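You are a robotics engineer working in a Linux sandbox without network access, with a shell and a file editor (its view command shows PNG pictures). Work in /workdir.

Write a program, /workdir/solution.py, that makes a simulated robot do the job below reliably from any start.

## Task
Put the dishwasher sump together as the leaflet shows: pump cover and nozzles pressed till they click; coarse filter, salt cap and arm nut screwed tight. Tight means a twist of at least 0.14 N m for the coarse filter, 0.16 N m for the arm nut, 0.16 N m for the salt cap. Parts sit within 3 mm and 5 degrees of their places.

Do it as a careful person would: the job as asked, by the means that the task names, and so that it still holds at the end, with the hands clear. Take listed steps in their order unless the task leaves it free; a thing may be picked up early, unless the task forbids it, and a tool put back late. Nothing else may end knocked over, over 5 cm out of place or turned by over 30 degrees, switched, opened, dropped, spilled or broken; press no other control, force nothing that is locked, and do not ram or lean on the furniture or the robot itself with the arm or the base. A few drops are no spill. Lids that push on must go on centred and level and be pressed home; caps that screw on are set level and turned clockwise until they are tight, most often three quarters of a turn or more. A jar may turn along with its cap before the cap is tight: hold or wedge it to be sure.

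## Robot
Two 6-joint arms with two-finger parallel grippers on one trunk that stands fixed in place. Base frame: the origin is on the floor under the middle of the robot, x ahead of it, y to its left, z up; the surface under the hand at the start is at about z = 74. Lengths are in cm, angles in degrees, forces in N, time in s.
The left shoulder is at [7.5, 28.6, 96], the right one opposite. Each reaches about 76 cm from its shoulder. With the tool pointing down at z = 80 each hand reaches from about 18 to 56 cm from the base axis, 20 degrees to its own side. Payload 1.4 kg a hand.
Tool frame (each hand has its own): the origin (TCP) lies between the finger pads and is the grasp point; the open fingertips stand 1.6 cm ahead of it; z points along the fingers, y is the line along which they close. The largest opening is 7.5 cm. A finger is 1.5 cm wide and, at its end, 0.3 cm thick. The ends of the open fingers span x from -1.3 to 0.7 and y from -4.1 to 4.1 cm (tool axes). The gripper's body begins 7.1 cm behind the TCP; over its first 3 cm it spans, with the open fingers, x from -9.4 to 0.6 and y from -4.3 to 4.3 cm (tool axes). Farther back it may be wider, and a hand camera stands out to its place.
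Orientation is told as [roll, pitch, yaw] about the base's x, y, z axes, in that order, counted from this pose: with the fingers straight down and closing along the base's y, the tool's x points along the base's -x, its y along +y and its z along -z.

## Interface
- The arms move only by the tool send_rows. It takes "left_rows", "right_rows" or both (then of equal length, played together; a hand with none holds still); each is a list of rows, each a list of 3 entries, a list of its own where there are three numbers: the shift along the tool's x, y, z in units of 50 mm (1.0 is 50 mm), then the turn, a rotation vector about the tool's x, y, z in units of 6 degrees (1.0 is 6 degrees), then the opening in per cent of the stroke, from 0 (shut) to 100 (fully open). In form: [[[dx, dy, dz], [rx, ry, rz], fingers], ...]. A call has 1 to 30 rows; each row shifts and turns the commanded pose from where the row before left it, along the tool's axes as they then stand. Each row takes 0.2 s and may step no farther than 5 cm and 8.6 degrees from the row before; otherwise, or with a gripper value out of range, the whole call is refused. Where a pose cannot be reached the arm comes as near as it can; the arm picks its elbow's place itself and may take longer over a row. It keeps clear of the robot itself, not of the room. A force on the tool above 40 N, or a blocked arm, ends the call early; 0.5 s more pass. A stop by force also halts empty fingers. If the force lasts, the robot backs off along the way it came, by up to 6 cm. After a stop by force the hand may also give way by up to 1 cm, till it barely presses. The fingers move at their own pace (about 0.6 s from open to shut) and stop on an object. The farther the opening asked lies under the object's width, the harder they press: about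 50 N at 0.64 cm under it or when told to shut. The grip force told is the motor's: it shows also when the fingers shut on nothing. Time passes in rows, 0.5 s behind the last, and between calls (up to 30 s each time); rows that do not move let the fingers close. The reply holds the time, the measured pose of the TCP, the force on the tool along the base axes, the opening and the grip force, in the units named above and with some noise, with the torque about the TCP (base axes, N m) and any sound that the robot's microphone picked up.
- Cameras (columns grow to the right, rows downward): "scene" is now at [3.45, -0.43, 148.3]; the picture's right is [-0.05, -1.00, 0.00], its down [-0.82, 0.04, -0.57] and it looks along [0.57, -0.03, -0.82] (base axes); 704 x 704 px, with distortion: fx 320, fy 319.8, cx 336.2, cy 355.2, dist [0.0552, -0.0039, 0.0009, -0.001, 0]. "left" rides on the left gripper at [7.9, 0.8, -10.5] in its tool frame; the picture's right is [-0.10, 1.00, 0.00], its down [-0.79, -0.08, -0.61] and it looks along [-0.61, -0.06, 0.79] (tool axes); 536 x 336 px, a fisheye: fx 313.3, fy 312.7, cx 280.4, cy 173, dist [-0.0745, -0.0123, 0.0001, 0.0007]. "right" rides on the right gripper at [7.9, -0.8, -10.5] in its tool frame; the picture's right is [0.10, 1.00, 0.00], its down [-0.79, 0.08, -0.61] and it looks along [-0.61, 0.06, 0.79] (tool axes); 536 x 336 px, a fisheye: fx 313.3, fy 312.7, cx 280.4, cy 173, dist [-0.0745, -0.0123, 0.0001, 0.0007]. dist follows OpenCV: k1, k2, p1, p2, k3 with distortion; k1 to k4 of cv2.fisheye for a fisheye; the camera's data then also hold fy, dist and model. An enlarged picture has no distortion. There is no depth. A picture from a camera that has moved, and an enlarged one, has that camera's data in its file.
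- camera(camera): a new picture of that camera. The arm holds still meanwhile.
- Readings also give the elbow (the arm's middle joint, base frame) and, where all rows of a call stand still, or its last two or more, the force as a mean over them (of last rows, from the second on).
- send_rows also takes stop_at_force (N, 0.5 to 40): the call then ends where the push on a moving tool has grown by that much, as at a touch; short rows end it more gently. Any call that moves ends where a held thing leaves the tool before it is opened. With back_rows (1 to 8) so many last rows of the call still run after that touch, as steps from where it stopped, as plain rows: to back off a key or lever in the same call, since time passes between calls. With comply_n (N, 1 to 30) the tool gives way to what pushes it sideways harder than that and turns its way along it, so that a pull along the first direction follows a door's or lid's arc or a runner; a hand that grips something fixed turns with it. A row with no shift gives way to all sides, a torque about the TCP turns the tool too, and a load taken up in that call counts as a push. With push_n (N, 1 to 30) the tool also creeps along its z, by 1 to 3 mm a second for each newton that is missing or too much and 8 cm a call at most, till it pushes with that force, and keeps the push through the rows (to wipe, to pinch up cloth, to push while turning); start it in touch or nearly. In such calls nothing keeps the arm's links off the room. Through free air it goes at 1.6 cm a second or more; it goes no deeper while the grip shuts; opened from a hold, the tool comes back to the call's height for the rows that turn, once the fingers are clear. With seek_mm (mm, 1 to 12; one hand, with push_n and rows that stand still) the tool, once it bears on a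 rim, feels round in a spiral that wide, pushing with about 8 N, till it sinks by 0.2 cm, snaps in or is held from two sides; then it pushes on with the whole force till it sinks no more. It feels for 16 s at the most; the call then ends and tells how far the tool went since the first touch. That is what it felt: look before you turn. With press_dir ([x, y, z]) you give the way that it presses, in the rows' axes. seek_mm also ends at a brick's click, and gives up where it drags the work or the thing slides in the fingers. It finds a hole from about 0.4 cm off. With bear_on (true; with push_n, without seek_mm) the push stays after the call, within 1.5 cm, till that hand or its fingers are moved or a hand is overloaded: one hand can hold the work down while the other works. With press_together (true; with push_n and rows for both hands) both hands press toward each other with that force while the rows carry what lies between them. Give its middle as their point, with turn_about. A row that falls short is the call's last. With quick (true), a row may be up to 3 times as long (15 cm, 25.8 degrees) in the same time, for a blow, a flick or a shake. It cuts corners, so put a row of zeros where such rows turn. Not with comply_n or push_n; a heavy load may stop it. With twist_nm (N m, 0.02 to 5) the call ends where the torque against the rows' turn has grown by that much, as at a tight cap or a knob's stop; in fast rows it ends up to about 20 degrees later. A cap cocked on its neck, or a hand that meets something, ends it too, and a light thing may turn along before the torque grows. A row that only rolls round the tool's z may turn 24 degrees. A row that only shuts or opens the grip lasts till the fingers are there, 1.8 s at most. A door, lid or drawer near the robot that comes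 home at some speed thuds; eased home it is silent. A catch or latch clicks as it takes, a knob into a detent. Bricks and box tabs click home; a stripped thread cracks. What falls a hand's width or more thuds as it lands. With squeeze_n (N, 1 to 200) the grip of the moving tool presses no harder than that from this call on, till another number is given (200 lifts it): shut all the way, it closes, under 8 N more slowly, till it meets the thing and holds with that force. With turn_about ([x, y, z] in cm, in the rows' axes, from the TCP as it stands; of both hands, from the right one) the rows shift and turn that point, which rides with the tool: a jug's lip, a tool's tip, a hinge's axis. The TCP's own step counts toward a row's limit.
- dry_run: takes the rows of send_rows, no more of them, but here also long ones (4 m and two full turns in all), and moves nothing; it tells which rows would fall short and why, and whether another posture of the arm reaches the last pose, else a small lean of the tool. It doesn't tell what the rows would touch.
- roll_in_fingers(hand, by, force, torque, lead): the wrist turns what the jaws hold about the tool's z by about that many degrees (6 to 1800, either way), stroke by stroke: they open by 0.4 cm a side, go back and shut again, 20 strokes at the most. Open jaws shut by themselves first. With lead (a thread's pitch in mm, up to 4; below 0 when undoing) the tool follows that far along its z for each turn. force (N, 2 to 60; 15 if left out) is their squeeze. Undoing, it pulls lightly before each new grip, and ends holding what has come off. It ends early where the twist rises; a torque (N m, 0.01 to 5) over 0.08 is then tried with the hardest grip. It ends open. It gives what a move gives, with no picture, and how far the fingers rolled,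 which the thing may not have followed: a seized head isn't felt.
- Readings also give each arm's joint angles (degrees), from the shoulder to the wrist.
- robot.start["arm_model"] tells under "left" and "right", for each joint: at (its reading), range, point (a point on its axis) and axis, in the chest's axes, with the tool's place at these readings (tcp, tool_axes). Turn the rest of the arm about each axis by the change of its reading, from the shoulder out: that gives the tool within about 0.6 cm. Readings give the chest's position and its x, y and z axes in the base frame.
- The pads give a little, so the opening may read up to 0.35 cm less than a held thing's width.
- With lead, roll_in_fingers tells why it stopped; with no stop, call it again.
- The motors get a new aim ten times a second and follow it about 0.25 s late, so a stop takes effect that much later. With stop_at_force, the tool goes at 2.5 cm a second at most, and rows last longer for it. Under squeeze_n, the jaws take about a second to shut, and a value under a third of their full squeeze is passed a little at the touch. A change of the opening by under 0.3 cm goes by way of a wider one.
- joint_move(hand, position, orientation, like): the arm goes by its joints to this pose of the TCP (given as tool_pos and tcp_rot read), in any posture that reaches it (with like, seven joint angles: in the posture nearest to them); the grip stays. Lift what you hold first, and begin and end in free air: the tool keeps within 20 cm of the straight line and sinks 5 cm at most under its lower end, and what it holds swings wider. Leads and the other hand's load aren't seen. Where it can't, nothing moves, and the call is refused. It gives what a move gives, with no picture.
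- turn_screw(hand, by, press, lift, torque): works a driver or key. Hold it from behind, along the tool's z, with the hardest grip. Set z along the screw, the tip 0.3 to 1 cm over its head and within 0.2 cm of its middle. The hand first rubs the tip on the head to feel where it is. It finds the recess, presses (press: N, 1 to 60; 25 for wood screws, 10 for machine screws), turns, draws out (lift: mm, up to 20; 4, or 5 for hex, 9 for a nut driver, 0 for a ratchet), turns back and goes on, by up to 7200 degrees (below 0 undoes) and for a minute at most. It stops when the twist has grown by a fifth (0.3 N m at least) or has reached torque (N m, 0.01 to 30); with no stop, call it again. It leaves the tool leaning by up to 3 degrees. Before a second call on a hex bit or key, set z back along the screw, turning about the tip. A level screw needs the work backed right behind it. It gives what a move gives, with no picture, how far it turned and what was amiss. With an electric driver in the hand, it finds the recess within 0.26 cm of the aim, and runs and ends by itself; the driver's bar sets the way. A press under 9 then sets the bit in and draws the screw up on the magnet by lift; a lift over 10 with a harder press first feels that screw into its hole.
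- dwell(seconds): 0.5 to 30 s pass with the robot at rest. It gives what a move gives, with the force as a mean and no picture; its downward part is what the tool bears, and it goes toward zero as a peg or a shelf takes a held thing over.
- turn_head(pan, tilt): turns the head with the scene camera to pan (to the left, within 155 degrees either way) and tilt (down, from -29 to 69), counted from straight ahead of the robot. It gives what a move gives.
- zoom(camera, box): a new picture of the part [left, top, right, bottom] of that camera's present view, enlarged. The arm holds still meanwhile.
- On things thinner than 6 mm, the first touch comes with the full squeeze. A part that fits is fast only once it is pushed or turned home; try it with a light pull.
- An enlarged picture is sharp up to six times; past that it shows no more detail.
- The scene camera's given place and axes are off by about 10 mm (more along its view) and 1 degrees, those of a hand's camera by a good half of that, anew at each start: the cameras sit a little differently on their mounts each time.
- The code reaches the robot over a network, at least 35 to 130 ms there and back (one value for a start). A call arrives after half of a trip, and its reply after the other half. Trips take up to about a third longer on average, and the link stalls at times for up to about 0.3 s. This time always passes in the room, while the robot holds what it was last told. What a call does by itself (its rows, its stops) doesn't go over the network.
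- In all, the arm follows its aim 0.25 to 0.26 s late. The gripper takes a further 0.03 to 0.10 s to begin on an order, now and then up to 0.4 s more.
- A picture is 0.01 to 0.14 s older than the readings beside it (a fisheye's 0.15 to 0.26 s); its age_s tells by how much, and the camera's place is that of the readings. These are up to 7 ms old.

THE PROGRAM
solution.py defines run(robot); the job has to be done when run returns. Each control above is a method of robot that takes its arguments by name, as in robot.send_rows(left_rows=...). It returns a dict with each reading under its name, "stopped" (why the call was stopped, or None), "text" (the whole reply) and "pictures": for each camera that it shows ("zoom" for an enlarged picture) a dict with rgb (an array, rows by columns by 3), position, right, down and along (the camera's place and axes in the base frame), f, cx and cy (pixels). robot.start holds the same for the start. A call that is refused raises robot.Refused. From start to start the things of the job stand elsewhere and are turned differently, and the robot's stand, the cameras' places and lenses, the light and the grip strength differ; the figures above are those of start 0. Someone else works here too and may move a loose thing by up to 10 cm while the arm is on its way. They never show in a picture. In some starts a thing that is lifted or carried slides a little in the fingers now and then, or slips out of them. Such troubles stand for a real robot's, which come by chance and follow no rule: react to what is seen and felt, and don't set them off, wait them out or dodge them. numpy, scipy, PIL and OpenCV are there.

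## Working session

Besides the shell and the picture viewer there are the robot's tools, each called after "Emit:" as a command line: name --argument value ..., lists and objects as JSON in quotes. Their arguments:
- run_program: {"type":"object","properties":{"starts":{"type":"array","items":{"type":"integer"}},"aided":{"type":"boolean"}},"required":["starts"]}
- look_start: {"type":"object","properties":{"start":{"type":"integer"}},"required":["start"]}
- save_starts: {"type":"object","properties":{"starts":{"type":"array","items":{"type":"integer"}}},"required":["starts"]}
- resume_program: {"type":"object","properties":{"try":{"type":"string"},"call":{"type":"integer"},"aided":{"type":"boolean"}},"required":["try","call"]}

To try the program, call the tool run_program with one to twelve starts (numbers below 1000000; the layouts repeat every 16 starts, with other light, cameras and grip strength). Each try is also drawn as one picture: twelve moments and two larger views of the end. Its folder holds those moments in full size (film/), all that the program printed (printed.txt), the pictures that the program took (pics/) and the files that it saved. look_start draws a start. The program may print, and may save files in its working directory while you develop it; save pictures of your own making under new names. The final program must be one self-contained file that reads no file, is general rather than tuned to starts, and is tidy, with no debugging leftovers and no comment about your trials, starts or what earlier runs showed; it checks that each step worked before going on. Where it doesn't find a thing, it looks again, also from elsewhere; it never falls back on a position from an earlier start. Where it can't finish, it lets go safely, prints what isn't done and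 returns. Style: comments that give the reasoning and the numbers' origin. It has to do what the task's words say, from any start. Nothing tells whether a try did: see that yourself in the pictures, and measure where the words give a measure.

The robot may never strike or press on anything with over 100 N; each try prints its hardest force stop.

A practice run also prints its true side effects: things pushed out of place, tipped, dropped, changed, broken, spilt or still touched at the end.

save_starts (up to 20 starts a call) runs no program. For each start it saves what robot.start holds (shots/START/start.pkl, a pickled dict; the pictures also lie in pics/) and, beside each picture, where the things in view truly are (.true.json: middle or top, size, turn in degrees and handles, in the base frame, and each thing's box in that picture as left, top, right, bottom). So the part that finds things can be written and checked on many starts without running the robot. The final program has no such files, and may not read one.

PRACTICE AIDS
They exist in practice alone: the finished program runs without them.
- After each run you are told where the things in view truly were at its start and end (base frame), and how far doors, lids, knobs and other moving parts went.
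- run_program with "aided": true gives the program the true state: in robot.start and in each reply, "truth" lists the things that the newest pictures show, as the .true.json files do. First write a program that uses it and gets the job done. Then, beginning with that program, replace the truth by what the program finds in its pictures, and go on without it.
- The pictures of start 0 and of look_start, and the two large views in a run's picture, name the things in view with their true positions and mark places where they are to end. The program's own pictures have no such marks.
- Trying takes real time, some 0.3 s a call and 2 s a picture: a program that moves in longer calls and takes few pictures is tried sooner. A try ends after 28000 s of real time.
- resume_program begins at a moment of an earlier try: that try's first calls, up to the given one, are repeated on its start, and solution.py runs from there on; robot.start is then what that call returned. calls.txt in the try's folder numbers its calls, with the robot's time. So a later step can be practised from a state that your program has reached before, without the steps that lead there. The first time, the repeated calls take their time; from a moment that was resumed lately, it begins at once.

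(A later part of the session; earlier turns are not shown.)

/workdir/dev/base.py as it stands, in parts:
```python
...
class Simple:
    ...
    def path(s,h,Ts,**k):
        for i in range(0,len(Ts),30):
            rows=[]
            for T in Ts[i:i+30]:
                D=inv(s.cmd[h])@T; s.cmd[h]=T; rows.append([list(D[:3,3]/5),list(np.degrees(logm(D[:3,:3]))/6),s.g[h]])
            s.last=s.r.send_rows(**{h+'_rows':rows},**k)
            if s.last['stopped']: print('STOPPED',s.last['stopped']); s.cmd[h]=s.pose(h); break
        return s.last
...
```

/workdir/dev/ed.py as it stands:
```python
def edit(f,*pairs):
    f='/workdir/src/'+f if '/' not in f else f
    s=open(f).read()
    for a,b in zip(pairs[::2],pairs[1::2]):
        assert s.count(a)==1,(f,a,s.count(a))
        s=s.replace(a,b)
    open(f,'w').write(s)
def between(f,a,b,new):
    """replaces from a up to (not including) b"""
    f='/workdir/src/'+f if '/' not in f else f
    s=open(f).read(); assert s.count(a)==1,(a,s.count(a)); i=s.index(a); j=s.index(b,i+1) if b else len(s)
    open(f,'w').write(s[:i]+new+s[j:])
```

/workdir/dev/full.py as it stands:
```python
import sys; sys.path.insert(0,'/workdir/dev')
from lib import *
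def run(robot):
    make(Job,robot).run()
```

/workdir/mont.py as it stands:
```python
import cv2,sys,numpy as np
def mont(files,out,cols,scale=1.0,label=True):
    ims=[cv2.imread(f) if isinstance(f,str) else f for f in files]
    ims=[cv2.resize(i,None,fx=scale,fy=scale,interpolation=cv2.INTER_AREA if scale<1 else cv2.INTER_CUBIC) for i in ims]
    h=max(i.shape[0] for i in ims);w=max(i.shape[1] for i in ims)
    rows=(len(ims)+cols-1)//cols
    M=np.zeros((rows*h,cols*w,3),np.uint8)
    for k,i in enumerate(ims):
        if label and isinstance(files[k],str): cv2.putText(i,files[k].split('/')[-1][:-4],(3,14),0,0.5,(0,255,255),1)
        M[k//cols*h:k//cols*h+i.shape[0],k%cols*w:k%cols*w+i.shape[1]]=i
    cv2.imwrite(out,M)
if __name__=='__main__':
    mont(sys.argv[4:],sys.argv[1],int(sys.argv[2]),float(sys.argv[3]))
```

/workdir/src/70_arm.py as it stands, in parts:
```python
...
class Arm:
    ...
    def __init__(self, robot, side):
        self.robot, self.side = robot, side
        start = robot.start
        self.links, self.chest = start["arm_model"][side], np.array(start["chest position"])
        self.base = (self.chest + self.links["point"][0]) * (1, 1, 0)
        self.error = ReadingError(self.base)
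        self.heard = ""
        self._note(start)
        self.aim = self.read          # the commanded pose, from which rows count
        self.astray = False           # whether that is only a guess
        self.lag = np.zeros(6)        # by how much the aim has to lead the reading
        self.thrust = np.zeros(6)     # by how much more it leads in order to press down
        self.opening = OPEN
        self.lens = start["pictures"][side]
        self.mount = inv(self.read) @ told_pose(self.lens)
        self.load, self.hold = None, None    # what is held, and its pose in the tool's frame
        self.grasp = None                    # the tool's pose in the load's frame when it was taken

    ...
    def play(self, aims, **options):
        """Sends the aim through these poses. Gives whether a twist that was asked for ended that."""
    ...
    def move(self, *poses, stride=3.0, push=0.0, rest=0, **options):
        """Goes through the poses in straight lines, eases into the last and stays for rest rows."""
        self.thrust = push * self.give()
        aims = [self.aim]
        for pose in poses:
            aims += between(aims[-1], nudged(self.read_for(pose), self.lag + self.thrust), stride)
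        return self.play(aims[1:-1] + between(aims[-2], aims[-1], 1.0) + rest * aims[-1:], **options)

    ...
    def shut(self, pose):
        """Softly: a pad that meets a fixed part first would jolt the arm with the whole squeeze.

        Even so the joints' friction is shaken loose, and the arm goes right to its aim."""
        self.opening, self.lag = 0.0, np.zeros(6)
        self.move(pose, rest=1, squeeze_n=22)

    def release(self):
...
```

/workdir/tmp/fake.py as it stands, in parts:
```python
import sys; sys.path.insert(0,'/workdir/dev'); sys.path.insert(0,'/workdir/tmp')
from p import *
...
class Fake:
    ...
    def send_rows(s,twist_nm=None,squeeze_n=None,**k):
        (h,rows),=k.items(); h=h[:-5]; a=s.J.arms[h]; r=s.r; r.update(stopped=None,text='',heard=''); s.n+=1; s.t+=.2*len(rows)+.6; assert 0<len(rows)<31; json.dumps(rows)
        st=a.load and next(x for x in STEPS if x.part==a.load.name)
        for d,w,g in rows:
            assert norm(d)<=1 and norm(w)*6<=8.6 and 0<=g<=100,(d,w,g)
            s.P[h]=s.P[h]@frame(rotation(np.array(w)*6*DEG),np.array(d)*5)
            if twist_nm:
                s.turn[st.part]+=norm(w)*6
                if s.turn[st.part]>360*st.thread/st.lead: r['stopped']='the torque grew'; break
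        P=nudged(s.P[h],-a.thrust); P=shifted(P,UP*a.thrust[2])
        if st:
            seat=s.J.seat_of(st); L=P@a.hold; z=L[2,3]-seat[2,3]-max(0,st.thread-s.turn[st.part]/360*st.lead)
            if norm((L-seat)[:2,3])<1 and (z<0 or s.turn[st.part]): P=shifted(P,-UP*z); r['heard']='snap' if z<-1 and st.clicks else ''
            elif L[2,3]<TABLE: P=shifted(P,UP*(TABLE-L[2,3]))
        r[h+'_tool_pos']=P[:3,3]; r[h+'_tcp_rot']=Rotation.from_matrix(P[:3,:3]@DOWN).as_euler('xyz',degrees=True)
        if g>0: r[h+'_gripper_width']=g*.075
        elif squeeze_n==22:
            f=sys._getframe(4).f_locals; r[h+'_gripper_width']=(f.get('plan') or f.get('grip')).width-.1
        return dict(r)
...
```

```bash
cd /workdir && python - <<'EOF'
import sys; sys.path.insert(0,'/workdir/dev')
from ed import *
edit('70_arm.py','''        self.opening, self.lag = 0.0, np.zeros(6)
        self.move(pose, rest=1, squeeze_n=22)
''','''        self.lag = np.zeros(6)
        self.move(pose)
        self.opening = 0.0
        self.play([self.aim], squeeze_n=22)    # a row that does nothing else waits for the fingers
''')
EOF
sed -i 's/sys._getframe(4)/sys._getframe(3)/' tmp/fake.py; python tmp/fake.py 5; cp dev/full.py solution.py
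```

```text
The sump is put together.
5 1235.7999999999936 650 197
```

Emit:
run_program --starts '[18,20,21,22,23,25,28,26]' --aided true

```text
start 18: the program ran to its end; ended at 1561 s after 902 calls; force stops 0; side effects: none; picture: runs/020_start18/film.png
truly, at the start (base frame, cm): pump impeller middle [43.2, -28.7, 76.3], turned -79.0 degrees; valve ball middle [46.2, -43.6, 76.0], turned 11.0 degrees; flat sieve middle [38.2, 21.5, 76.0], turned -74.0 degrees; fine filter middle [59.8, 13.2, 77.0], turned -102.0 degrees; thrust ring middle [44.2, -34.0, 75.7], turned -79.0 degrees; nozzle arm middle [62.8, -28.2, 75.0], turned -83.0 degrees; pump cover middle [65.8, 32.4, 75.5], turned -64.0 degrees; coarse filter middle [54.9, 24.0, 77.6], turned -107.0 degrees; arm nut middle [45.3, -39.1, 76.0], turned -79.0 degrees; yellow nozzle middle [38.7, -39.5, 75.6], turned -79.0 degrees; green nozzle middle [36.7, -29.7, 75.6], turned -79.0 degrees; green nozzle middle [39.7, -44.4, 75.6], turned -79.0 degrees; yellow nozzle middle [37.7, -34.6, 75.6], turned -79.0 degrees; salt cap middle [63.0, -54.1, 74.9], turned -65.0 degrees; sieve rest middle [37.9, 22.7, 74.7], turned -74.0 degrees; peg board middle [42.1, -36.2, 74.9], turned -79.0 degrees
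truly, at the end (base frame, cm): pump impeller middle [51.2, 1.8, 76.2], turned -48.0 degrees; valve ball middle [45.4, 2.5, 76.5], turned 38.0 degrees; flat sieve middle [49.0, -4.0, 79.8], turned -90.0 degrees; fine filter middle [48.6, -4.5, 78.4], turned -131.0 degrees; thrust ring middle [50.8, -10.8, 83.4], turned -55.0 degrees; nozzle arm middle [50.8, -10.8, 84.8], turned -90.0 degrees; coarse filter middle [48.5, -4.5, 79.7], turned 80.0 degrees; arm nut middle [50.8, -10.8, 86.7], turned -20.0 degrees; yellow nozzle middle [50.8, -19.3, 85.4], turned -48.0 degrees; green nozzle middle [50.8, -15.6, 85.4], turned -59.0 degrees; green nozzle middle [50.8, -6.0, 85.4], turned -31.0 degrees; yellow nozzle middle [50.7, -2.3, 85.4], turned -23.0 degrees; salt cap middle [45.0, -17.8, 80.2], turned -176.0 degrees; marker ball middle [42.0, 55.0, 76.5], turned -90.0 degrees; peg board middle [42.1, -36.2, 74.9], turned -78.0 degrees; brass thumb nut middle [44.5, 49.5, 75.7], turned -90.0 degrees
The sump is put together.

start 20: the program ran to its end; ended at 1496 s after 890 calls; force stops 0; side effects: none; picture: runs/020_start20/film.png
truly, at the start (base frame, cm): pump impeller middle [42.5, -31.7, 76.3], turned -90.0 degrees; valve ball middle [42.4, -46.9, 76.0], turned 0.0 degrees; flat sieve middle [37.3, 24.5, 76.0], turned -101.0 degrees; fine filter middle [61.3, 12.1, 77.0], turned -90.0 degrees; thrust ring middle [42.5, -37.1, 75.7], turned -90.0 degrees; nozzle arm middle [60.9, -32.0, 75.0], turned -118.0 degrees; pump cover middle [58.4, 25.0, 75.5], turned -103.0 degrees; coarse filter middle [50.7, 13.7, 77.6], turned -110.0 degrees; arm nut middle [42.4, -42.3, 76.0], turned -90.0 degrees; yellow nozzle middle [35.9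, -41.3, 75.6], turned -90.0 degrees; green nozzle middle [36.0, -31.3, 75.6], turned -90.0 degrees; green nozzle middle [35.9, -46.3, 75.6], turned -90.0 degrees; yellow nozzle middle [36.0, -36.3, 75.6], turned -90.0 degrees; salt cap middle [67.2, -49.1, 74.9], turned -68.0 degrees; sieve rest middle [37.6, 25.7, 74.7], turned -101.0 degrees; peg board middle [39.9, -38.9, 74.9], turned -90.0 degrees
truly, at the end (base frame, cm): pump impeller middle [51.2, 1.8, 76.2], turned -51.0 degrees; valve ball middle [45.4, 2.5, 76.5], turned 58.0 degrees; flat sieve middle [49.0, -4.0, 79.8], turned -91.0 degrees; fine filter middle [48.6, -4.5, 78.4], turned -111.0 degrees; thrust ring middle [50.8, -10.8, 83.4], turned -65.0 degrees; nozzle arm middle [50.8, -10.8, 84.8], turned -90.0 degrees; pump cover middle [51.2, 1.8, 77.3], turned -89.0 degrees; coarse filter middle [48.5, -4.5, 79.7], turned 31.0 degrees; arm nut middle [50.8, -10.8, 86.7], turned -23.0 degrees; yellow nozzle middle [50.8, -19.3, 85.4], turned -71.0 degrees; green nozzle middle [50.8, -15.6, 85.4], turned -71.0 degrees; green nozzle middle [50.8, -6.0, 85.4], turned -32.0 degrees; yellow nozzle middle [50.7, -2.3, 85.4], turned -73.0 degrees; salt cap middle [45.0, -17.8, 80.2], turned -179.0 degrees; peg board middle [39.9, -38.8, 74.9], turned -90.0 degrees; marker ball middle [42.0, 55.0, 76.5], turned -90.0 degrees
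Setback: the fingers missed the coarse filter.
The sump is put together.

start 21: the program ran to its end; ended at 380 s after 207 calls; force stops 0; side effects: none; picture: runs/020_start21/film.png
truly, at the start (base frame, cm): pump impeller middle [42.2, -33.9, 76.3], turned -57.0 degrees; valve ball middle [50.5, -46.6, 76.0], turned 33.0 degrees; flat sieve middle [39.5, 25.2, 76.0], turned -58.0 degrees; fine filter middle [56.8, 11.6, 77.0], turned -102.0 degrees; thrust ring middle [45.2, -38.4, 75.7], turned -57.0 degrees; nozzle arm middle [59.9, -36.6, 75.0], turned -92.0 degrees; pump cover middle [74.9, 29.5, 75.5], turned -105.0 degrees; coarse filter middle [70.5, 15.8, 77.6], turned -114.0 degrees; arm nut middle [48.0, -42.8, 76.0], turned -57.0 degrees; yellow nozzle middle [42.0, -45.5, 75.6], turned -57.0 degrees; green nozzle middle [36.6, -37.1, 75.6], turned -57.0 degrees; green nozzle middle [44.8, -49.7, 75.6], turned -57.0 degrees; yellow nozzle middle [39.3, -41.3, 75.6], turned -57.0 degrees; salt cap middle [67.5, -49.0, 74.9], turned -124.0 degrees; sieve rest middle [38.8, 26.2, 74.7], turned -58.0 degrees; peg board middle [44.0, -41.3, 74.9], turned -57.0 degrees
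truly, at the end (base frame, cm): pump impeller middle [51.2, 1.8, 76.2], turned -23.0 degrees; valve ball middle [45.4, 2.5, 76.5], turned 78.0 degrees; flat sieve middle [49.1, -4.3, 82.3], turned -93.0 degrees; fine filter middle [56.8, 11.6, 77.0], turned -102.0 degrees; thrust ring middle [45.2, -38.4, 75.7], turned -57.0 degrees; nozzle arm middle [59.9, -36.6, 75.0], turned -92.0 degrees; pump cover middle [51.2, 1.8, 77.3], turned -91.0 degrees; coarse filter middle [70.5, 15.8, 77.6], turned -114.0 degrees; arm nut middle [48.0, -42.7, 76.0], turned -57.0 degrees; yellow nozzle middle [42.0, -45.5, 75.6], turned -57.0 degrees; green nozzle middle [36.6, -37.1, 75.6], turned -57.0 degrees; green nozzle middle [44.8, -49.7, 75.6], turned -57.0 degrees; yellow nozzle middle [39.3, -41.3, 75.6], turned -57.0 degrees; salt cap middle [67.5, -49.0, 74.9], turned -124.0 degrees; marker ball middle [42.0, 55.0, 76.5], turned -90.0 degrees; brass thumb nut middle [44.5, 49.5, 75.7], turned -90.0 degrees
Setback: the flat sieve is not seen on its seat.
Setback: the flat sieve is not where it was.
Setback: the flat sieve is not where it was.
Setback: the flat sieve is not where it was.
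Setback: the flat sieve is not where it was.
Setback: the flat sieve is not where it was.
Not done: flat sieve, fine filter, coarse filter, salt cap, thrust ring, nozzle arm, arm nut, green nozzle 1, green nozzle 2, yellow nozzle 1, yellow nozzle 2, laying the nozzle arm along the sump

start 22: the program ran to its end; ended at 1640 s after 983 calls; force stops 0; side effects: none; picture: runs/020_start22/film.png
truly, at the start (base frame, cm): pump impeller middle [40.8, -30.0, 76.3], turned -92.0 degrees; valve ball middle [40.2, -45.2, 76.0], turned -2.0 degrees; flat sieve middle [34.9, 10.5, 76.0], turned -107.0 degrees; fine filter middle [61.8, 12.8, 77.0], turned -58.0 degrees; thrust ring middle [40.6, -35.4, 75.7], turned -92.0 degrees; nozzle arm middle [56.3, -35.6, 75.0], turned -123.0 degrees; pump cover middle [59.2, 21.7, 75.5], turned -86.0 degrees; coarse filter middle [51.2, 19.1, 77.6], turned -51.0 degrees; arm nut middle [40.4, -40.6, 76.0], turned -92.0 degrees; yellow nozzle middle [33.9, -39.4, 75.6], turned -92.0 degrees; green nozzle middle [34.3, -29.4, 75.6], turned -92.0 degrees; green nozzle middle [33.7, -44.4, 75.6], turned -92.0 degrees; yellow nozzle middle [34.1, -34.4, 75.6], turned -92.0 degrees; salt cap middle [63.5, -54.0, 74.9], turned -82.0 degrees; sieve rest middle [35.2, 11.7, 74.7], turned -107.0 degrees; peg board middle [38.0, -37.1, 74.9], turned -92.0 degrees
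truly, at the end (base frame, cm): pump impeller middle [51.2, 1.8, 76.2], turned -53.0 degrees; valve ball middle [45.4, 2.5, 76.5], turned 12.0 degrees; flat sieve middle [49.0, -3.9, 79.8], turned -90.0 degrees; fine filter middle [48.4, -4.5, 78.4], turned -87.0 degrees; thrust ring middle [50.8, -10.8, 83.4], turned -48.0 degrees; nozzle arm middle [50.8, -10.8, 84.8], turned -90.0 degrees; pump cover middle [51.2, 1.8, 77.3], turned -88.0 degrees; coarse filter middle [48.5, -4.5, 79.7], turned 81.0 degrees; arm nut middle [50.8, -10.8, 86.7], turned -13.0 degrees; yellow nozzle middle [50.8, -19.3, 85.4], turned -71.0 degrees; green nozzle middle [50.8, -6.0, 85.5], turned -89.0 degrees; green nozzle middle [50.8, -15.6, 85.4], turned -42.0 degrees; yellow nozzle middle [50.8, -2.3, 85.4], turned -102.0 degrees; salt cap middle [45.0, -17.8, 80.2], turned 168.0 degrees; peg board middle [37.9, -37.0, 74.9], turned -92.0 degrees; marker ball middle [42.0, 55.0, 76.5], turned -90.0 degrees
Setback: the sump is not seen past the fingers.
Setback: the fine filter has slid too far in the fingers.
Setback: the coarse filter is not where it was.
The sump is put together.

start 23: the program ran to its end; ended at 1975 s after 1106 calls; force stops 0; side effects: none; picture: runs/020_start23/film.png
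truly, at the start (base frame, cm): pump impeller middle [44.4, -32.5, 76.3], turned -101.0 degrees; valve ball middle [41.5, -47.5, 76.0], turned -11.0 degrees; flat sieve middle [41.9, 24.2, 76.0], turned -98.0 degrees; fine filter middle [64.7, 9.9, 77.0], turned -61.0 degrees; thrust ring middle [43.4, -37.8, 75.7], turned -101.0 degrees; nozzle arm middle [62.3, -32.5, 75.0], turned -98.0 degrees; pump cover middle [59.8, 31.8, 75.5], turned -108.0 degrees; coarse filter middle [56.4, 23.1, 77.6], turned -126.0 degrees; arm nut middle [42.4, -42.9, 76.0], turned -101.0 degrees; yellow nozzle middle [36.2, -40.8, 75.6], turned -101.0 degrees; green nozzle middle [38.1, -31.0, 75.6], turned -101.0 degrees; green nozzle middle [35.2, -45.7, 75.6], turned -101.0 degrees; yellow nozzle middle [37.1, -35.9, 75.6], turned -101.0 degrees; salt cap middle [65.0, -50.3, 74.9], turned -100.0 degrees; peg board middle [40.6, -39.1, 74.9], turned -101.0 degrees; sieve rest middle [42.0, 25.5, 74.7], turned -98.0 degrees
truly, at the end (base frame, cm): pump impeller middle [51.2, 1.8, 76.2], turned -62.0 degrees; valve ball middle [45.4, 2.5, 76.5], turned 29.0 degrees; flat sieve middle [49.0, -4.0, 79.8], turned -90.0 degrees; fine filter middle [48.5, -4.5, 78.4], turned -84.0 degrees; thrust ring middle [50.8, -10.8, 83.4], turned -101.0 degrees; nozzle arm middle [50.8, -10.8, 84.8], turned -50.0 degrees; coarse filter middle [48.5, -4.5, 79.7], turned 79.0 degrees; arm nut middle [50.8, -10.8, 86.7], turned -31.0 degrees; yellow nozzle middle [36.2, -40.8, 75.6], turned -101.0 degrees; green nozzle middle [38.0, -31.0, 75.6], turned -101.0 degrees; green nozzle middle [35.2, -45.7, 75.6], turned -101.0 degrees; yellow nozzle middle [37.1, -35.9, 75.6], turned -101.0 degrees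; salt cap middle [45.0, -17.8, 80.2], turned 149.0 degrees; peg board middle [40.6, -39.1, 74.9], turned -101.0 degrees; marker ball middle [42.0, 55.0, 76.5], turned -90.0 degrees; brass thumb nut middle [44.5, 49.5, 75.7], turned -90.0 degrees
Setback: the arm nut does not get tight.
Setback: the right arm fell short: out of reach.
Setback: the right arm fell short: out of reach.
Setback: the right arm fell short: out of reach.
Setback: the right arm fell short: out of reach.
Setback: the right arm fell short: out of reach.
Setback: the right arm fell short: out of reach.
Setback: the right arm fell short: out of reach.
Setback: the right arm fell short: out of reach.
Setback: the right arm fell short: out of reach.
Setback: the right arm fell short: out of reach.
Setback: the right arm fell short: out of reach.
Not done: green nozzle 1, green nozzle 2, yellow nozzle 1, yellow nozzle 2, laying the nozzle arm along the sump

start 25: the program ran to its end; ended at 1634 s after 963 calls; force stops 0; side effects: none; picture: runs/020_start25/film.png
truly, at the start (base frame, cm): pump impeller middle [43.4, -33.8, 76.3], turned -108.0 degrees; valve ball middle [38.7, -48.3, 76.0], turned -18.0 degrees; flat sieve middle [39.1, 24.9, 76.0], turned -97.0 degrees; fine filter middle [63.0, 12.4, 77.0], turned -118.0 degrees; thrust ring middle [41.7, -39.0, 75.7], turned -108.0 degrees; nozzle arm middle [61.6, -36.0, 75.0], turned -82.0 degrees; pump cover middle [68.2, 34.1, 75.5], turned -80.0 degrees; coarse filter middle [58.5, 22.8, 77.6], turned -81.0 degrees; arm nut middle [40.1, -43.9, 76.0], turned -108.0 degrees; yellow nozzle middle [34.2, -41.1, 75.6], turned -108.0 degrees; green nozzle middle [37.3, -31.6, 75.6], turned -108.0 degrees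; green nozzle middle [32.7, -45.8, 75.6], turned -108.0 degrees; yellow nozzle middle [35.7, -36.3, 75.6], turned -108.0 degrees; salt cap middle [68.6, -50.9, 74.9], turned -79.0 degrees; sieve rest middle [39.3, 26.1, 74.7], turned -97.0 degrees; peg board middle [38.8, -39.9, 74.9], turned -108.0 degrees
truly, at the end (base frame, cm): pump impeller middle [51.2, 1.8, 76.2], turned -60.0 degrees; valve ball middle [45.4, 2.5, 76.5], turned 14.0 degrees; flat sieve middle [49.1, -4.0, 79.8], turned -92.0 degrees; fine filter middle [48.6, -4.5, 78.4], turned -142.0 degrees; thrust ring middle [50.8, -10.8, 83.4], turned -82.0 degrees; nozzle arm middle [50.8, -10.8, 84.8], turned -91.0 degrees; pump cover middle [51.2, 1.8, 77.3], turned -84.0 degrees; coarse filter middle [48.5, -4.5, 79.7], turned 80.0 degrees; arm nut middle [50.8, -10.8, 86.7], turned -29.0 degrees; yellow nozzle middle [50.7, -19.3, 85.4], turned -79.0 degrees; green nozzle middle [50.9, -6.0, 85.4], turned -79.0 degrees; green nozzle middle [50.7, -15.6, 85.4], turned -62.0 degrees; yellow nozzle middle [50.9, -2.3, 85.4], turned -18.0 degrees; salt cap middle [45.0, -17.8, 80.2], turned 141.0 degrees; peg board middle [38.7, -39.9, 74.9], turned -108.0 degrees; marker ball middle [42.0, 55.0, 76.5], turned -90.0 degrees
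The sump is put together.

start 28: the program ran to its end; ended at 1852 s after 1076 calls; force stops 0; side effects: none; picture: runs/020_start28/film.png
truly, at the start (base frame, cm): pump impeller middle [51.4, -31.0, 76.3], turned -113.0 degrees; valve ball middle [45.4, -44.9, 76.0], turned -23.0 degrees; flat sieve middle [40.2, 26.2, 76.0], turned -62.0 degrees; fine filter middle [59.7, 14.9, 77.0], turned -58.0 degrees; thrust ring middle [49.2, -35.9, 75.7], turned -113.0 degrees; nozzle arm middle [59.5, -37.0, 75.0], turned -90.0 degrees; pump cover middle [66.0, 28.6, 75.5], turned -64.0 degrees; coarse filter middle [72.8, 12.5, 77.6], turned -80.0 degrees; arm nut middle [47.2, -40.7, 76.0], turned -113.0 degrees; yellow nozzle middle [41.6, -37.3, 75.6], turned -113.0 degrees; green nozzle middle [45.5, -28.1, 75.6], turned -113.0 degrees; green nozzle middle [39.6, -41.9, 75.6], turned -113.0 degrees; yellow nozzle middle [43.5, -32.7, 75.6], turned -113.0 degrees; salt cap middle [69.2, -53.2, 74.9], turned -91.0 degrees; sieve rest middle [39.6, 27.3, 74.7], turned -62.0 degrees; peg board middle [46.2, -36.6, 74.9], turned -113.0 degrees
truly, at the end (base frame, cm): pump impeller middle [51.2, 1.8, 76.2], turned -74.0 degrees; valve ball middle [45.4, 2.5, 76.5], turned 8.0 degrees; flat sieve middle [49.2, -4.0, 79.8], turned -92.0 degrees; fine filter middle [48.5, -4.4, 78.4], turned -79.0 degrees; thrust ring middle [50.8, -10.8, 83.4], turned -83.0 degrees; nozzle arm middle [50.8, -10.8, 84.8], turned -91.0 degrees; coarse filter middle [48.5, -4.5, 79.7], turned 60.0 degrees; arm nut middle [50.8, -10.8, 86.7], turned -43.0 degrees; yellow nozzle middle [50.7, -19.3, 85.4], turned -99.0 degrees; green nozzle middle [50.9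, -6.0, 85.5], turned -98.0 degrees; green nozzle middle [50.7, -15.6, 85.5], turned -95.0 degrees; yellow nozzle middle [50.9, -2.3, 85.4], turned -91.0 degrees; salt cap middle [45.0, -17.8, 80.2], turned -171.0 degrees; marker ball middle [42.0, 55.0, 76.5], turned -90.0 degrees; brass thumb nut middle [44.5, 49.5, 75.7], turned -90.0 degrees; marker ball middle [42.0, 60.0, 76.5], turned -90.0 degrees
The sump is put together.

start 26: the program ran to its end; ended at 321 s after 170 calls; force stops 0; side effects: none; picture: runs/020_start26/film.png
truly, at the start (base frame, cm): pump impeller middle [41.2, -30.1, 76.3], turned -82.0 degrees; valve ball middle [43.3, -45.1, 76.0], turned 8.0 degrees; flat sieve middle [38.2, 23.4, 76.0], turned -59.0 degrees; fine filter middle [64.0, 10.0, 77.0], turned -84.0 degrees; thrust ring middle [41.9, -35.4, 75.7], turned -82.0 degrees; nozzle arm middle [57.4, -34.9, 75.0], turned -91.0 degrees; pump cover middle [62.3, 31.1, 75.5], turned -85.0 degrees; coarse filter middle [65.1, 17.9, 77.6], turned -104.0 degrees; arm nut middle [42.7, -40.6, 76.0], turned -82.0 degrees; yellow nozzle middle [36.1, -40.6, 75.6], turned -82.0 degrees; green nozzle middle [34.7, -30.7, 75.6], turned -82.0 degrees; green nozzle middle [36.8, -45.5, 75.6], turned -82.0 degrees; yellow nozzle middle [35.4, -35.6, 75.6], turned -82.0 degrees; salt cap middle [72.6, -47.6, 74.9], turned -106.0 degrees; sieve rest middle [37.5, 24.5, 74.7], turned -59.0 degrees; peg board middle [39.7, -37.5, 74.9], turned -82.0 degrees
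truly, at the end (base frame, cm): pump impeller middle [51.2, 1.8, 76.2], turned -42.0 degrees; valve ball middle [45.4, 2.5, 76.5], turned 48.0 degrees; flat sieve middle [49.2, -4.1, 81.4], turned -95.0 degrees; fine filter middle [64.0, 10.0, 77.0], turned -84.0 degrees; thrust ring middle [41.9, -35.4, 75.7], turned -82.0 degrees; nozzle arm middle [57.4, -34.9, 75.0], turned -91.0 degrees; pump cover middle [51.2, 1.8, 77.3], turned -90.0 degrees; coarse filter middle [65.1, 17.9, 77.6], turned -104.0 degrees; arm nut middle [42.7, -40.5, 76.0], turned -82.0 degrees; yellow nozzle middle [36.1, -40.6, 75.6], turned -82.0 degrees; green nozzle middle [34.7, -30.7, 75.6], turned -82.0 degrees; green nozzle middle [36.8, -45.5, 75.6], turned -82.0 degrees; yellow nozzle middle [35.4, -35.6, 75.6], turned -82.0 degrees; salt cap middle [72.6, -47.6, 74.9], turned -106.0 degrees; peg board middle [39.7, -37.5, 74.9], turned -82.0 degrees; marker ball middle [42.0, 55.0, 76.5], turned -90.0 degrees
Setback: the flat sieve is not seen on its seat.
Setback: the flat sieve is not where it was.
Setback: the flat sieve is not where it was.
Setback: no hand can get at the flat sieve.
Setback: no hand can get at the flat sieve.
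Setback: no hand can get at the flat sieve.
Not done: flat sieve, fine filter, coarse filter, salt cap, thrust ring, nozzle arm, arm nut, green nozzle 1, green nozzle 2, yellow nozzle 1, yellow nozzle 2, laying the nozzle arm along the sump
```

```bash
cd /workdir; cp -r src tmp/src_020; for r in 21 26; do echo == $r; sed -n '/PICK flat/,/MISHAP/p' runs/020_start$r/notes.txt | head -40 | cut -c1-150; done; cat dev/l.py dev/m.py
```

```text
== 21
PICK flat sieve left 2.53 27.0 [40.07 25.4  75.44]
  sight flat sieve 0.775 1173 [ 0.03  0.17 -0.08  0.07 -0.07  0.11]
  sight flat sieve 0.784 1118 [-0.01  0.07 -0.03  0.02 -0.04  0.08]
  at grasp 0 [-0.04  0.06 -0.   -0.05  0.08  0.06] 25.066
  shut 5.83 5.9 [-0.03  0.08  0.02]
  load flat sieve 0.835 1012 [ 0.    0.08 -0.04  0.01 -0.12 -0.01] 5.77
  load flat sieve 0.821 1014 [ 0.   -0.    0.    0.11 -0.06  0.1 ] 5.77
  sight sump 0.845 614 [ 0.02 -0.15  0.04  0.11 -0.23  0.  ]
   sink 9.50 [-0.13  0.25  8.93  0.49  0.84 -0.02]
  load flat sieve 0.82 1014 [-0.   -0.   -0.    0.01 -0.   -0.  ] 5.77
  sight sump 0.849 561 [ 0.01 -0.08  0.09 -0.32 -0.27 -0.04]
   sink 8.50 [ 0.01 -0.06  8.4   0.27  0.56 -0.23]
   sink 8.25 [-0.14  0.09  8.05  0.26  0.55 -0.03]
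   sink 8.10 [-0.13  0.03  8.12  0.14  0.4  -0.13]
   sink 7.50 [-0.04 -0.07  7.69 -0.06  0.03 -0.29]
   sink 5.30 [ 0.22 -0.05  5.79 -0.36 -0.32 -0.11]
   sink 4.65 [-0.03 -0.09  4.71 -0.33 -0.27 -0.32]
  load flat sieve 0.82 984 [-0.   -0.   -0.   -0.    0.    0.01] 5.77
  sight sump 0.812 569 [ 0.15 -0.18 -0.15 -1.22 -0.52 -0.35]
   sink 4.30 [-0.12 -0.02  4.13  0.14 -0.01  0.04]
   sink 4.05 [-0.09 -0.01  4.13  0.14 -0.01  0.03]
   sink 3.30 [ 0.15 -0.1   3.73 -0.26 -0.35  0.08]
   sink 3.20 [ 0.14 -0.08  3.35 -0.55 -0.54  0.02]
   sink 0.60 [ 0.26 -0.09  2.68 -0.97 -0.9   0.15]
   sink 0.30 [ 0.18 -0.22  2.62 -1.1  -1.04 -0.05]
   sink -0.15 [ 0.16 -0.22  2.6  -1.16 -1.12 -0.05]
   sink -0.15 [ 0.08 -0.26  2.6  -1.16 -1.25 -0.1 ]
   sink -0.15 [ 0.23 -0.13  2.59 -1.23 -1.2   0.05]
  sight sump 0.543 1222 [-0.05  0.07  0.06  0.12 -0.22 -0.12]
  placed flat sieve 0.319 1062 [ 0.45 -0.62  0.37 -0.61 -0.1  -3.32]
  sight sump 0.519 1196 [ 0.03  0.03  0.13 -0.62 -0.41 -0.06]
  placed flat sieve 0.329 1039 [ 0.62 -0.61  0.68 -3.04  0.69 -2.5 ]
MISHAP the flat sieve is not seen on its seat 181
PICK flat sieve left 1.583 27.0 [49.41 -3.64 79.2 ]
  sight flat sieve 0.366 1099 [ 0.9  -0.58  0.27 -0.7  -1.   -0.8 ]
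MISHAP the flat sieve is not where it was 186
PICK flat sieve right 1.632 18.0 [49.41 -3.64 79.2 ]
  sight flat sieve 0.401 1032 [ 0.02  0.12  0.16 -0.21 -1.58 -2.5 ]
MISHAP the flat sieve is not where it was 191
PICK flat sieve right 2.183 18.0 [49.41 -3.64 79.2 ]
== 26
PICK flat sieve left 2.757 27.0 [38.74 20.67 75.44]
  sight flat sieve 0.807 1165 [-0.3  -0.47 -0.14  0.14  0.05 -0.07]
  sight flat sieve 0.809 1105 [-0.03  0.08  0.08  0.17  0.18  0.05]
  at grasp 0 [-0.07  0.02 -0.02  0.26  0.08  0.16] 24.773
  shut 5.81 5.9 [-0.06 -0.01  0.  ]
  load flat sieve 0.842 1007 [ 0.01 -0.03 -0.02  0.04  0.02  0.03] 5.77
  load flat sieve 0.827 1005 [ 0.   -0.01  0.01  0.05  0.01  0.08] 5.77
  sight sump 0.848 560 [-0.11 -0.14  0.1  -0.27  0.05 -0.23]
   sink 9.50 [-0.03  0.05  9.    0.31  0.67  0.23]
  load flat sieve 0.828 1005 [-0.    0.   -0.   -0.02 -0.05 -0.  ] 5.77
  sight sump 0.871 515 [ 0.01 -0.05  0.09 -0.14 -0.03  0.03]
   sink 8.50 [-0.02  0.02  8.49  0.34  0.57  0.09]
   sink 8.25 [-0.05  0.03  7.98  0.21  0.42 -0.12]
   sink 7.50 [ 0.02 -0.07  7.7   0.01  0.19 -0.13]
   sink 5.30 [ 0.07 -0.06  5.72 -0.2  -0.17 -0.21]
   sink 4.65 [ 0.09 -0.01  4.87 -0.34 -0.32 -0.22]
  load flat sieve 0.83 980 [-0.    0.   -0.    0.   -0.01  0.01] 5.77
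  sight sump 0.732 531 [ 0.09  0.01  0.05 -0.04  0.12 -0.08]
   sink 4.30 [-0.15 -0.02  4.13  0.13 -0.14 -0.05]
   sink 4.05 [-0.16 -0.09  4.    0.18 -0.06 -0.05]
   sink 3.90 [-0.03 -0.02  3.91  0.12 -0.01  0.  ]
   sink 3.30 [ 0.11 -0.1   3.75 -0.14 -0.31 -0.01]
   sink 3.20 [ 0.43 -0.29  3.51 -0.77 -1.09  0.06]
   bear 2.5 [ 0.19 -0.14  2.82 -0.48 -0.29 -0.15] [ 0.7 -1.7  0.8]
   sink 0.60 [ 0.28 -0.18  2.58 -0.86 -0.89 -0.03]
   sink 0.30 [ 0.26 -0.21  2.51 -1.43 -1.45 -0.11]
   sink -0.15 [ 0.24 -0.24  2.48 -1.36 -1.5  -0.16]
   sink -0.15 [ 0.22 -0.27  2.44 -1.43 -1.58 -0.16]
   sink -0.15 [ 0.33 -0.2   2.49 -1.56 -1.61 -0.11]
  sight sump 0.682 973 [-0.03  0.08 -0.11 -0.17  0.17  0.08]
  placed flat sieve 0.359 1026 [ 0.6  -0.44  0.06  1.11 -3.74 -1.36]
  sight sump 0.628 1059 [ 0.03  0.03 -0.05  0.09  0.15  0.06]
  placed flat sieve 0.366 966 [ 0.57 -0.46  0.35 -1.1  -4.61 -1.64]
MISHAP the flat sieve is not seen on its seat 153
PICK flat sieve right 1.68 18.0 [49.02 -6.74 79.2 ]
  sight flat sieve 0.385 1043 [ 0.33  0.49  0.2  -1.61 -0.12 -3.52]
MISHAP the flat sieve is not where it was 158
PICK flat sieve left 1.742 30.0 [49.02 -6.74 79.2 ]
  sight flat sieve 0.391 1098 [ 0.45 -0.62 -0.09 -1.12 -1.74 -0.34]
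MISHAP the flat sieve is not where it was 163
"""l.py run from to [thing]: calls with commanded and read motion"""
from base import *
L=load(glob.glob('/workdir/runs/'+sys.argv[1])[0]); a,b=int(sys.argv[2]),int(sys.argv[3])
P=lambda r,h: frame(rot(r[h+'_tcp_rot']),r[h+'_tool_pos'])
aim={h:P(L[0][3],h) for h in('left','right')}; h='right'
for n,name,k,r in L[1:]:
    if name=='send_rows':
        h='left' if 'left_rows' in k else 'right'
        for d,w,g in k[h+'_rows']: aim[h]=aim[h]@frame(expm(np.radians(w)*6),np.array(d)*5)
    if name=='joint_move': h=k['hand']; aim[h]=frame(rot(k['orientation']),k['position'])
    if a<=n<=b:
        T=[(t['centre'],t['tilt'],t['yaw']) for t in r.get('truth',[]) if len(sys.argv)>4 and t['name']==sys.argv[4]]
        if name=='send_rows': print(n,len(k[h+'_rows']),h[0],'aim',aim[h][:3,3],'read',np.array(r[h+'_tool_pos']),r[h+'_gripper_width'],np.round(r[h+'_ft_force']).astype(int),*[f'{x[:5]}={y}' for x,y in k.items() if 'rows' not in x],*T,'STOP' if r['stopped'] else '','OOR' if 'out of reach' in r['text'] else '')
        else: print(n,name,*T)
    if name=='send_rows' and r['stopped']: aim[h]=P(r,h)
"""m.py run pattern before after [exclude] [max]: context round matches in notes"""
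import sys,re,glob
for f in sorted(glob.glob('/workdir/runs/'+sys.argv[1]+'/notes.txt')):
    L=[l for l in open(f).read().split('\n') if not (len(sys.argv)>5 and sys.argv[5] and re.search(sys.argv[5],l))]
    I=[i for i,l in enumerate(L) if re.search(sys.argv[2],l)][:int(sys.argv[6]) if len(sys.argv)>6 else 99]; done=-1
    for i in I:
        if i-int(sys.argv[3])>done+1 or done<0: print('--',f.split('/')[-2])
        for j in range(max(done+1,i-int(sys.argv[3])),min(len(L),i+int(sys.argv[4])+1)):
            l=L[j]; done=j
            print(re.sub(r'\b0\.(?=\d)','.',re.sub(r' +',' ',l)).replace('[ ','[').replace(' ]',']').replace('-0. ','0 ').replace(' 0. ',' 0 ').replace('np.float64','').strip()[:200])
```

```bash
cd /workdir && python - <<'EOF'
import glob,re
for f in sorted(glob.glob('runs/0[12][08]_start*/notes.txt')):
    s=open(f).read()
    if 'PICK flat' not in s: continue
    s=s[s.index('PICK flat'):]; s=s[:s.index('placed flat')] if 'placed flat' in s else ''
    L=re.findall(r'(sink|bear) (\S+) \[\s*(\S+)\s+(\S+)\s+(\S+)',s)
    print(f[5:16],' '.join(f'{a[0]}{b}:({float(x):.2f},{float(y):.2f},{float(z):.1f})'.replace('0.','.') for a,b,x,y,z in L if float(b)<4))
EOF
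cd dev; python l.py 020_start21 165 178 "flat sieve"; ls ../runs/020_start21/fit_01[67]* ../runs/020_start21/fit_018*; cd ..; python mont.py tmp/m.png 3 0.9 $(ls runs/020_start21/fit_016*sump* | tail -1) $(ls runs/020_start21/fit_017*sump* | head -1) $(ls runs/020_start21/fit_019* | head -1)
```

```text
018_start15 s3.90:(-.12,.01,4.0) s3.30:(.12,-.16,3.9) s3.20:(.30,-.27,3.7) b2.5:(.22,-.18,3.6) s3.30:(-.12,.02,3.1) s.60:(-.02,-.00,.9) s.30:(-.07,-.06,.4) s-.15:(-.00,-.01,.0)
018_start16 s3.30:(.01,-.07,3.5) s.60:(.02,-.09,.8) s.30:(.07,-.01,.3) s-.15:(.04,-.03,.1) s-.15:(.09,-.09,.1)
018_start19 s3.30:(-.05,-.01,3.5) s.60:(-.05,-.02,.6) s.30:(-.10,.07,.1) s-.15:(.00,-.01,.1)
018_start24 s3.90:(.07,-.13,4.1) s3.30:(-.06,-.05,3.4) s.60:(.10,-.06,.8) s.30:(-.04,.02,.1) s-.15:(.03,-.07,.1)
018_start26 s3.90:(-.06,-.05,3.8) s3.30:(.10,.01,3.7) s3.20:(-.02,.14,3.0) s.60:(-.08,.06,.6) s.30:(-.06,.03,.4) s-.15:(.03,-.07,.2) s-.15:(.03,-.05,.1) s-.15:(.01,-.07,.1)
018_start33 s3.90:(-.08,-.03,3.9) s3.30:(.01,.02,3.2) s.60:(.10,-.05,.9) s.30:(.12,-.05,.5) s-.15:(.05,-.11,.2) s-.15:(.08,-.11,.2) s-.15:(.12,-.06,.1)
018_start43 s3.90:(-.07,.00,3.8) s3.30:(.04,.03,3.7) s3.20:(.08,-.06,3.5) s.60:(-.00,-.19,.7) s.30:(.05,-.03,.3) s-.15:(.08,-.01,.1)
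018_start46 s3.30:(-.09,-.14,3.5) s3.20:(.05,.05,3.3) s.60:(-.00,.05,1.0) s.30:(.04,.02,.4) s-.15:(.03,-.05,.2) s-.15:(.09,-.04,.1)
020_start18 s3.30:(-.07,.00,3.1) s.60:(.01,.02,.6) s.30:(.01,-.07,.5) s-.15:(.06,-.07,.2) s-.15:(.07,-.07,.1) s-.15:(.07,-.07,.1)
020_start20 s3.30:(.10,-.07,3.7) s3.20:(.01,.07,3.0) s.60:(-.02,.03,.6) s.30:(-.03,-.03,.4) s-.15:(.03,-.16,.1)
020_start21 s3.30:(.15,-.10,3.7) s3.20:(.14,-.08,3.4) s.60:(.26,-.09,2.7) s.30:(.18,-.22,2.6) s-.15:(.16,-.22,2.6) s-.15:(.08,-.26,2.6) s-.15:(.23,-.13,2.6)
020_start22 s1.30:(.04,.03,1.4) s.40:(-.02,.05,.4) s-.60:(-.04,.05,-.1) s3.30:(.08,-.07,3.5) s3.20:(.11,-.06,3.3) s.60:(.04,.03,.6) s.30:(-.02,.01,.4) s-.15:(-.00,-.05,.1) s-.15:(.02,-.03,.1) s-.15:(.05,-.02,.1)
020_start23 s3.90:(.06,-.03,4.1) s3.30:(.10,.00,3.3) s.60:(-.03,-.02,.7) s.30:(-.01,-.03,.3) s-.15:(.06,-.11,.0)
020_start25 s3.30:(.08,-.15,3.8) s3.20:(.11,-.07,3.5) s.60:(.11,.09,.5) s.30:(.02,.04,.3) s-.15:(.14,-.09,.2) s-.15:(.09,-.15,.2) s-.15:(.10,-.13,.1)
020_start26 s3.90:(-.03,-.02,3.9) s3.30:(.11,-.10,3.8) s3.20:(.43,-.29,3.5) b2.5:(.19,-.14,2.8) s.60:(.28,-.18,2.6) s.30:(.26,-.21,2.5) s-.15:(.24,-.24,2.5) s-.15:(.22,-.27,2.4) s-.15:(.33,-.20,2.5)
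020_start28 s3.30:(.11,-.06,3.8) s3.20:(.08,-.01,3.4) s.60:(.06,-.11,2.6) s.30:(.17,.02,.1) s-.15:(.11,-.07,.1)
165 4 l aim [48.43 -4.78 85.81] read [48.19 -4.51 85.29] 5.77 [1 0 0] ([48.8, -4.1, 83.8], 1, -90.0)  
166 3 l aim [48.53 -4.76 85.68] read [48.22 -4.5  85.29] 5.77 [ 0  0 -1] ([48.8, -4.1, 83.8], 1, -90.0)  
167 4 l aim [48.61 -4.74 84.88] read [48.45 -4.57 84.9 ] 5.77 [-6  4  0] ([49.0, -4.3, 83.4], 2, -90.0)  
168 4 l aim [48.5  -4.67 84.48] read [48.44 -4.54 84.52] 5.77 [-2  2  0] ([49.1, -4.2, 83.0], 7, -91.0)  
169 6 l aim [48.42 -4.61 81.8 ] read [48.55 -4.53 83.85] 5.77 [-6  4  7] ([49.2, -4.3, 82.5], 13, -93.0)  
170 4 l aim [48.23 -4.55 80.3 ] read [48.47 -4.66 83.79] 5.77 [-4  4 12] ([49.2, -4.3, 82.5], 13, -93.0)  
171 1 l aim [48.12 -4.38 79.85] read [48.45 -4.66 83.77] 5.77 [-4  4 13] ([49.2, -4.3, 82.5], 13, -93.0)  
172 1 l aim [48.01 -4.21 79.85] read [48.36 -4.7  83.77] 5.77 [-9  8 10] ([49.2, -4.3, 82.5], 13, -93.0)  
173 1 l aim [47.98 -4.   79.85] read [48.51 -4.56 83.76] 5.77 [-6  5 10] ([49.2, -4.3, 82.5], 13, -93.0)  
174 5 l aim [48.51 -4.56 83.76] read [48.45 -4.64 83.99] 5.77 [-2  2 -1] ([49.2, -4.2, 82.5], 13, -93.0)  
175 1 l aim [48.51 -4.56 83.76] read [48.46 -4.62 83.98] 6.97 [-1  0  0] ([49.0, -4.3, 82.5], 14, -93.0)  
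176 7 l aim [48.39 -4.62 88.01] read [48.22 -4.54 87.36] 6.97 [ 4 -3 -1] squee=200 ([49.2, -4.3, 82.3], 14, -93.0)  
177 zoom ([49.2, -4.3, 82.3], 14, -93.0)
178 zoom ([49.2, -4.3, 82.3], 14, -93.0)
../runs/020_start21/fit_0163_055_flatsieve.jpg
../runs/020_start21/fit_0164_056_sump.jpg
../runs/020_start21/fit_0164_057_sump.jpg
../runs/020_start21/fit_0178_058_sump.jpg
../runs/020_start21/fit_0178_059_sump.jpg
../runs/020_start21/fit_0178_060_flatsieve.jpg
../runs/020_start21/fit_0181_061_sump.jpg
../runs/020_start21/fit_0181_062_sump.jpg
../runs/020_start21/fit_0181_063_flatsieve.jpg
../runs/020_start21/fit_0186_064_flatsieve.jpg
```

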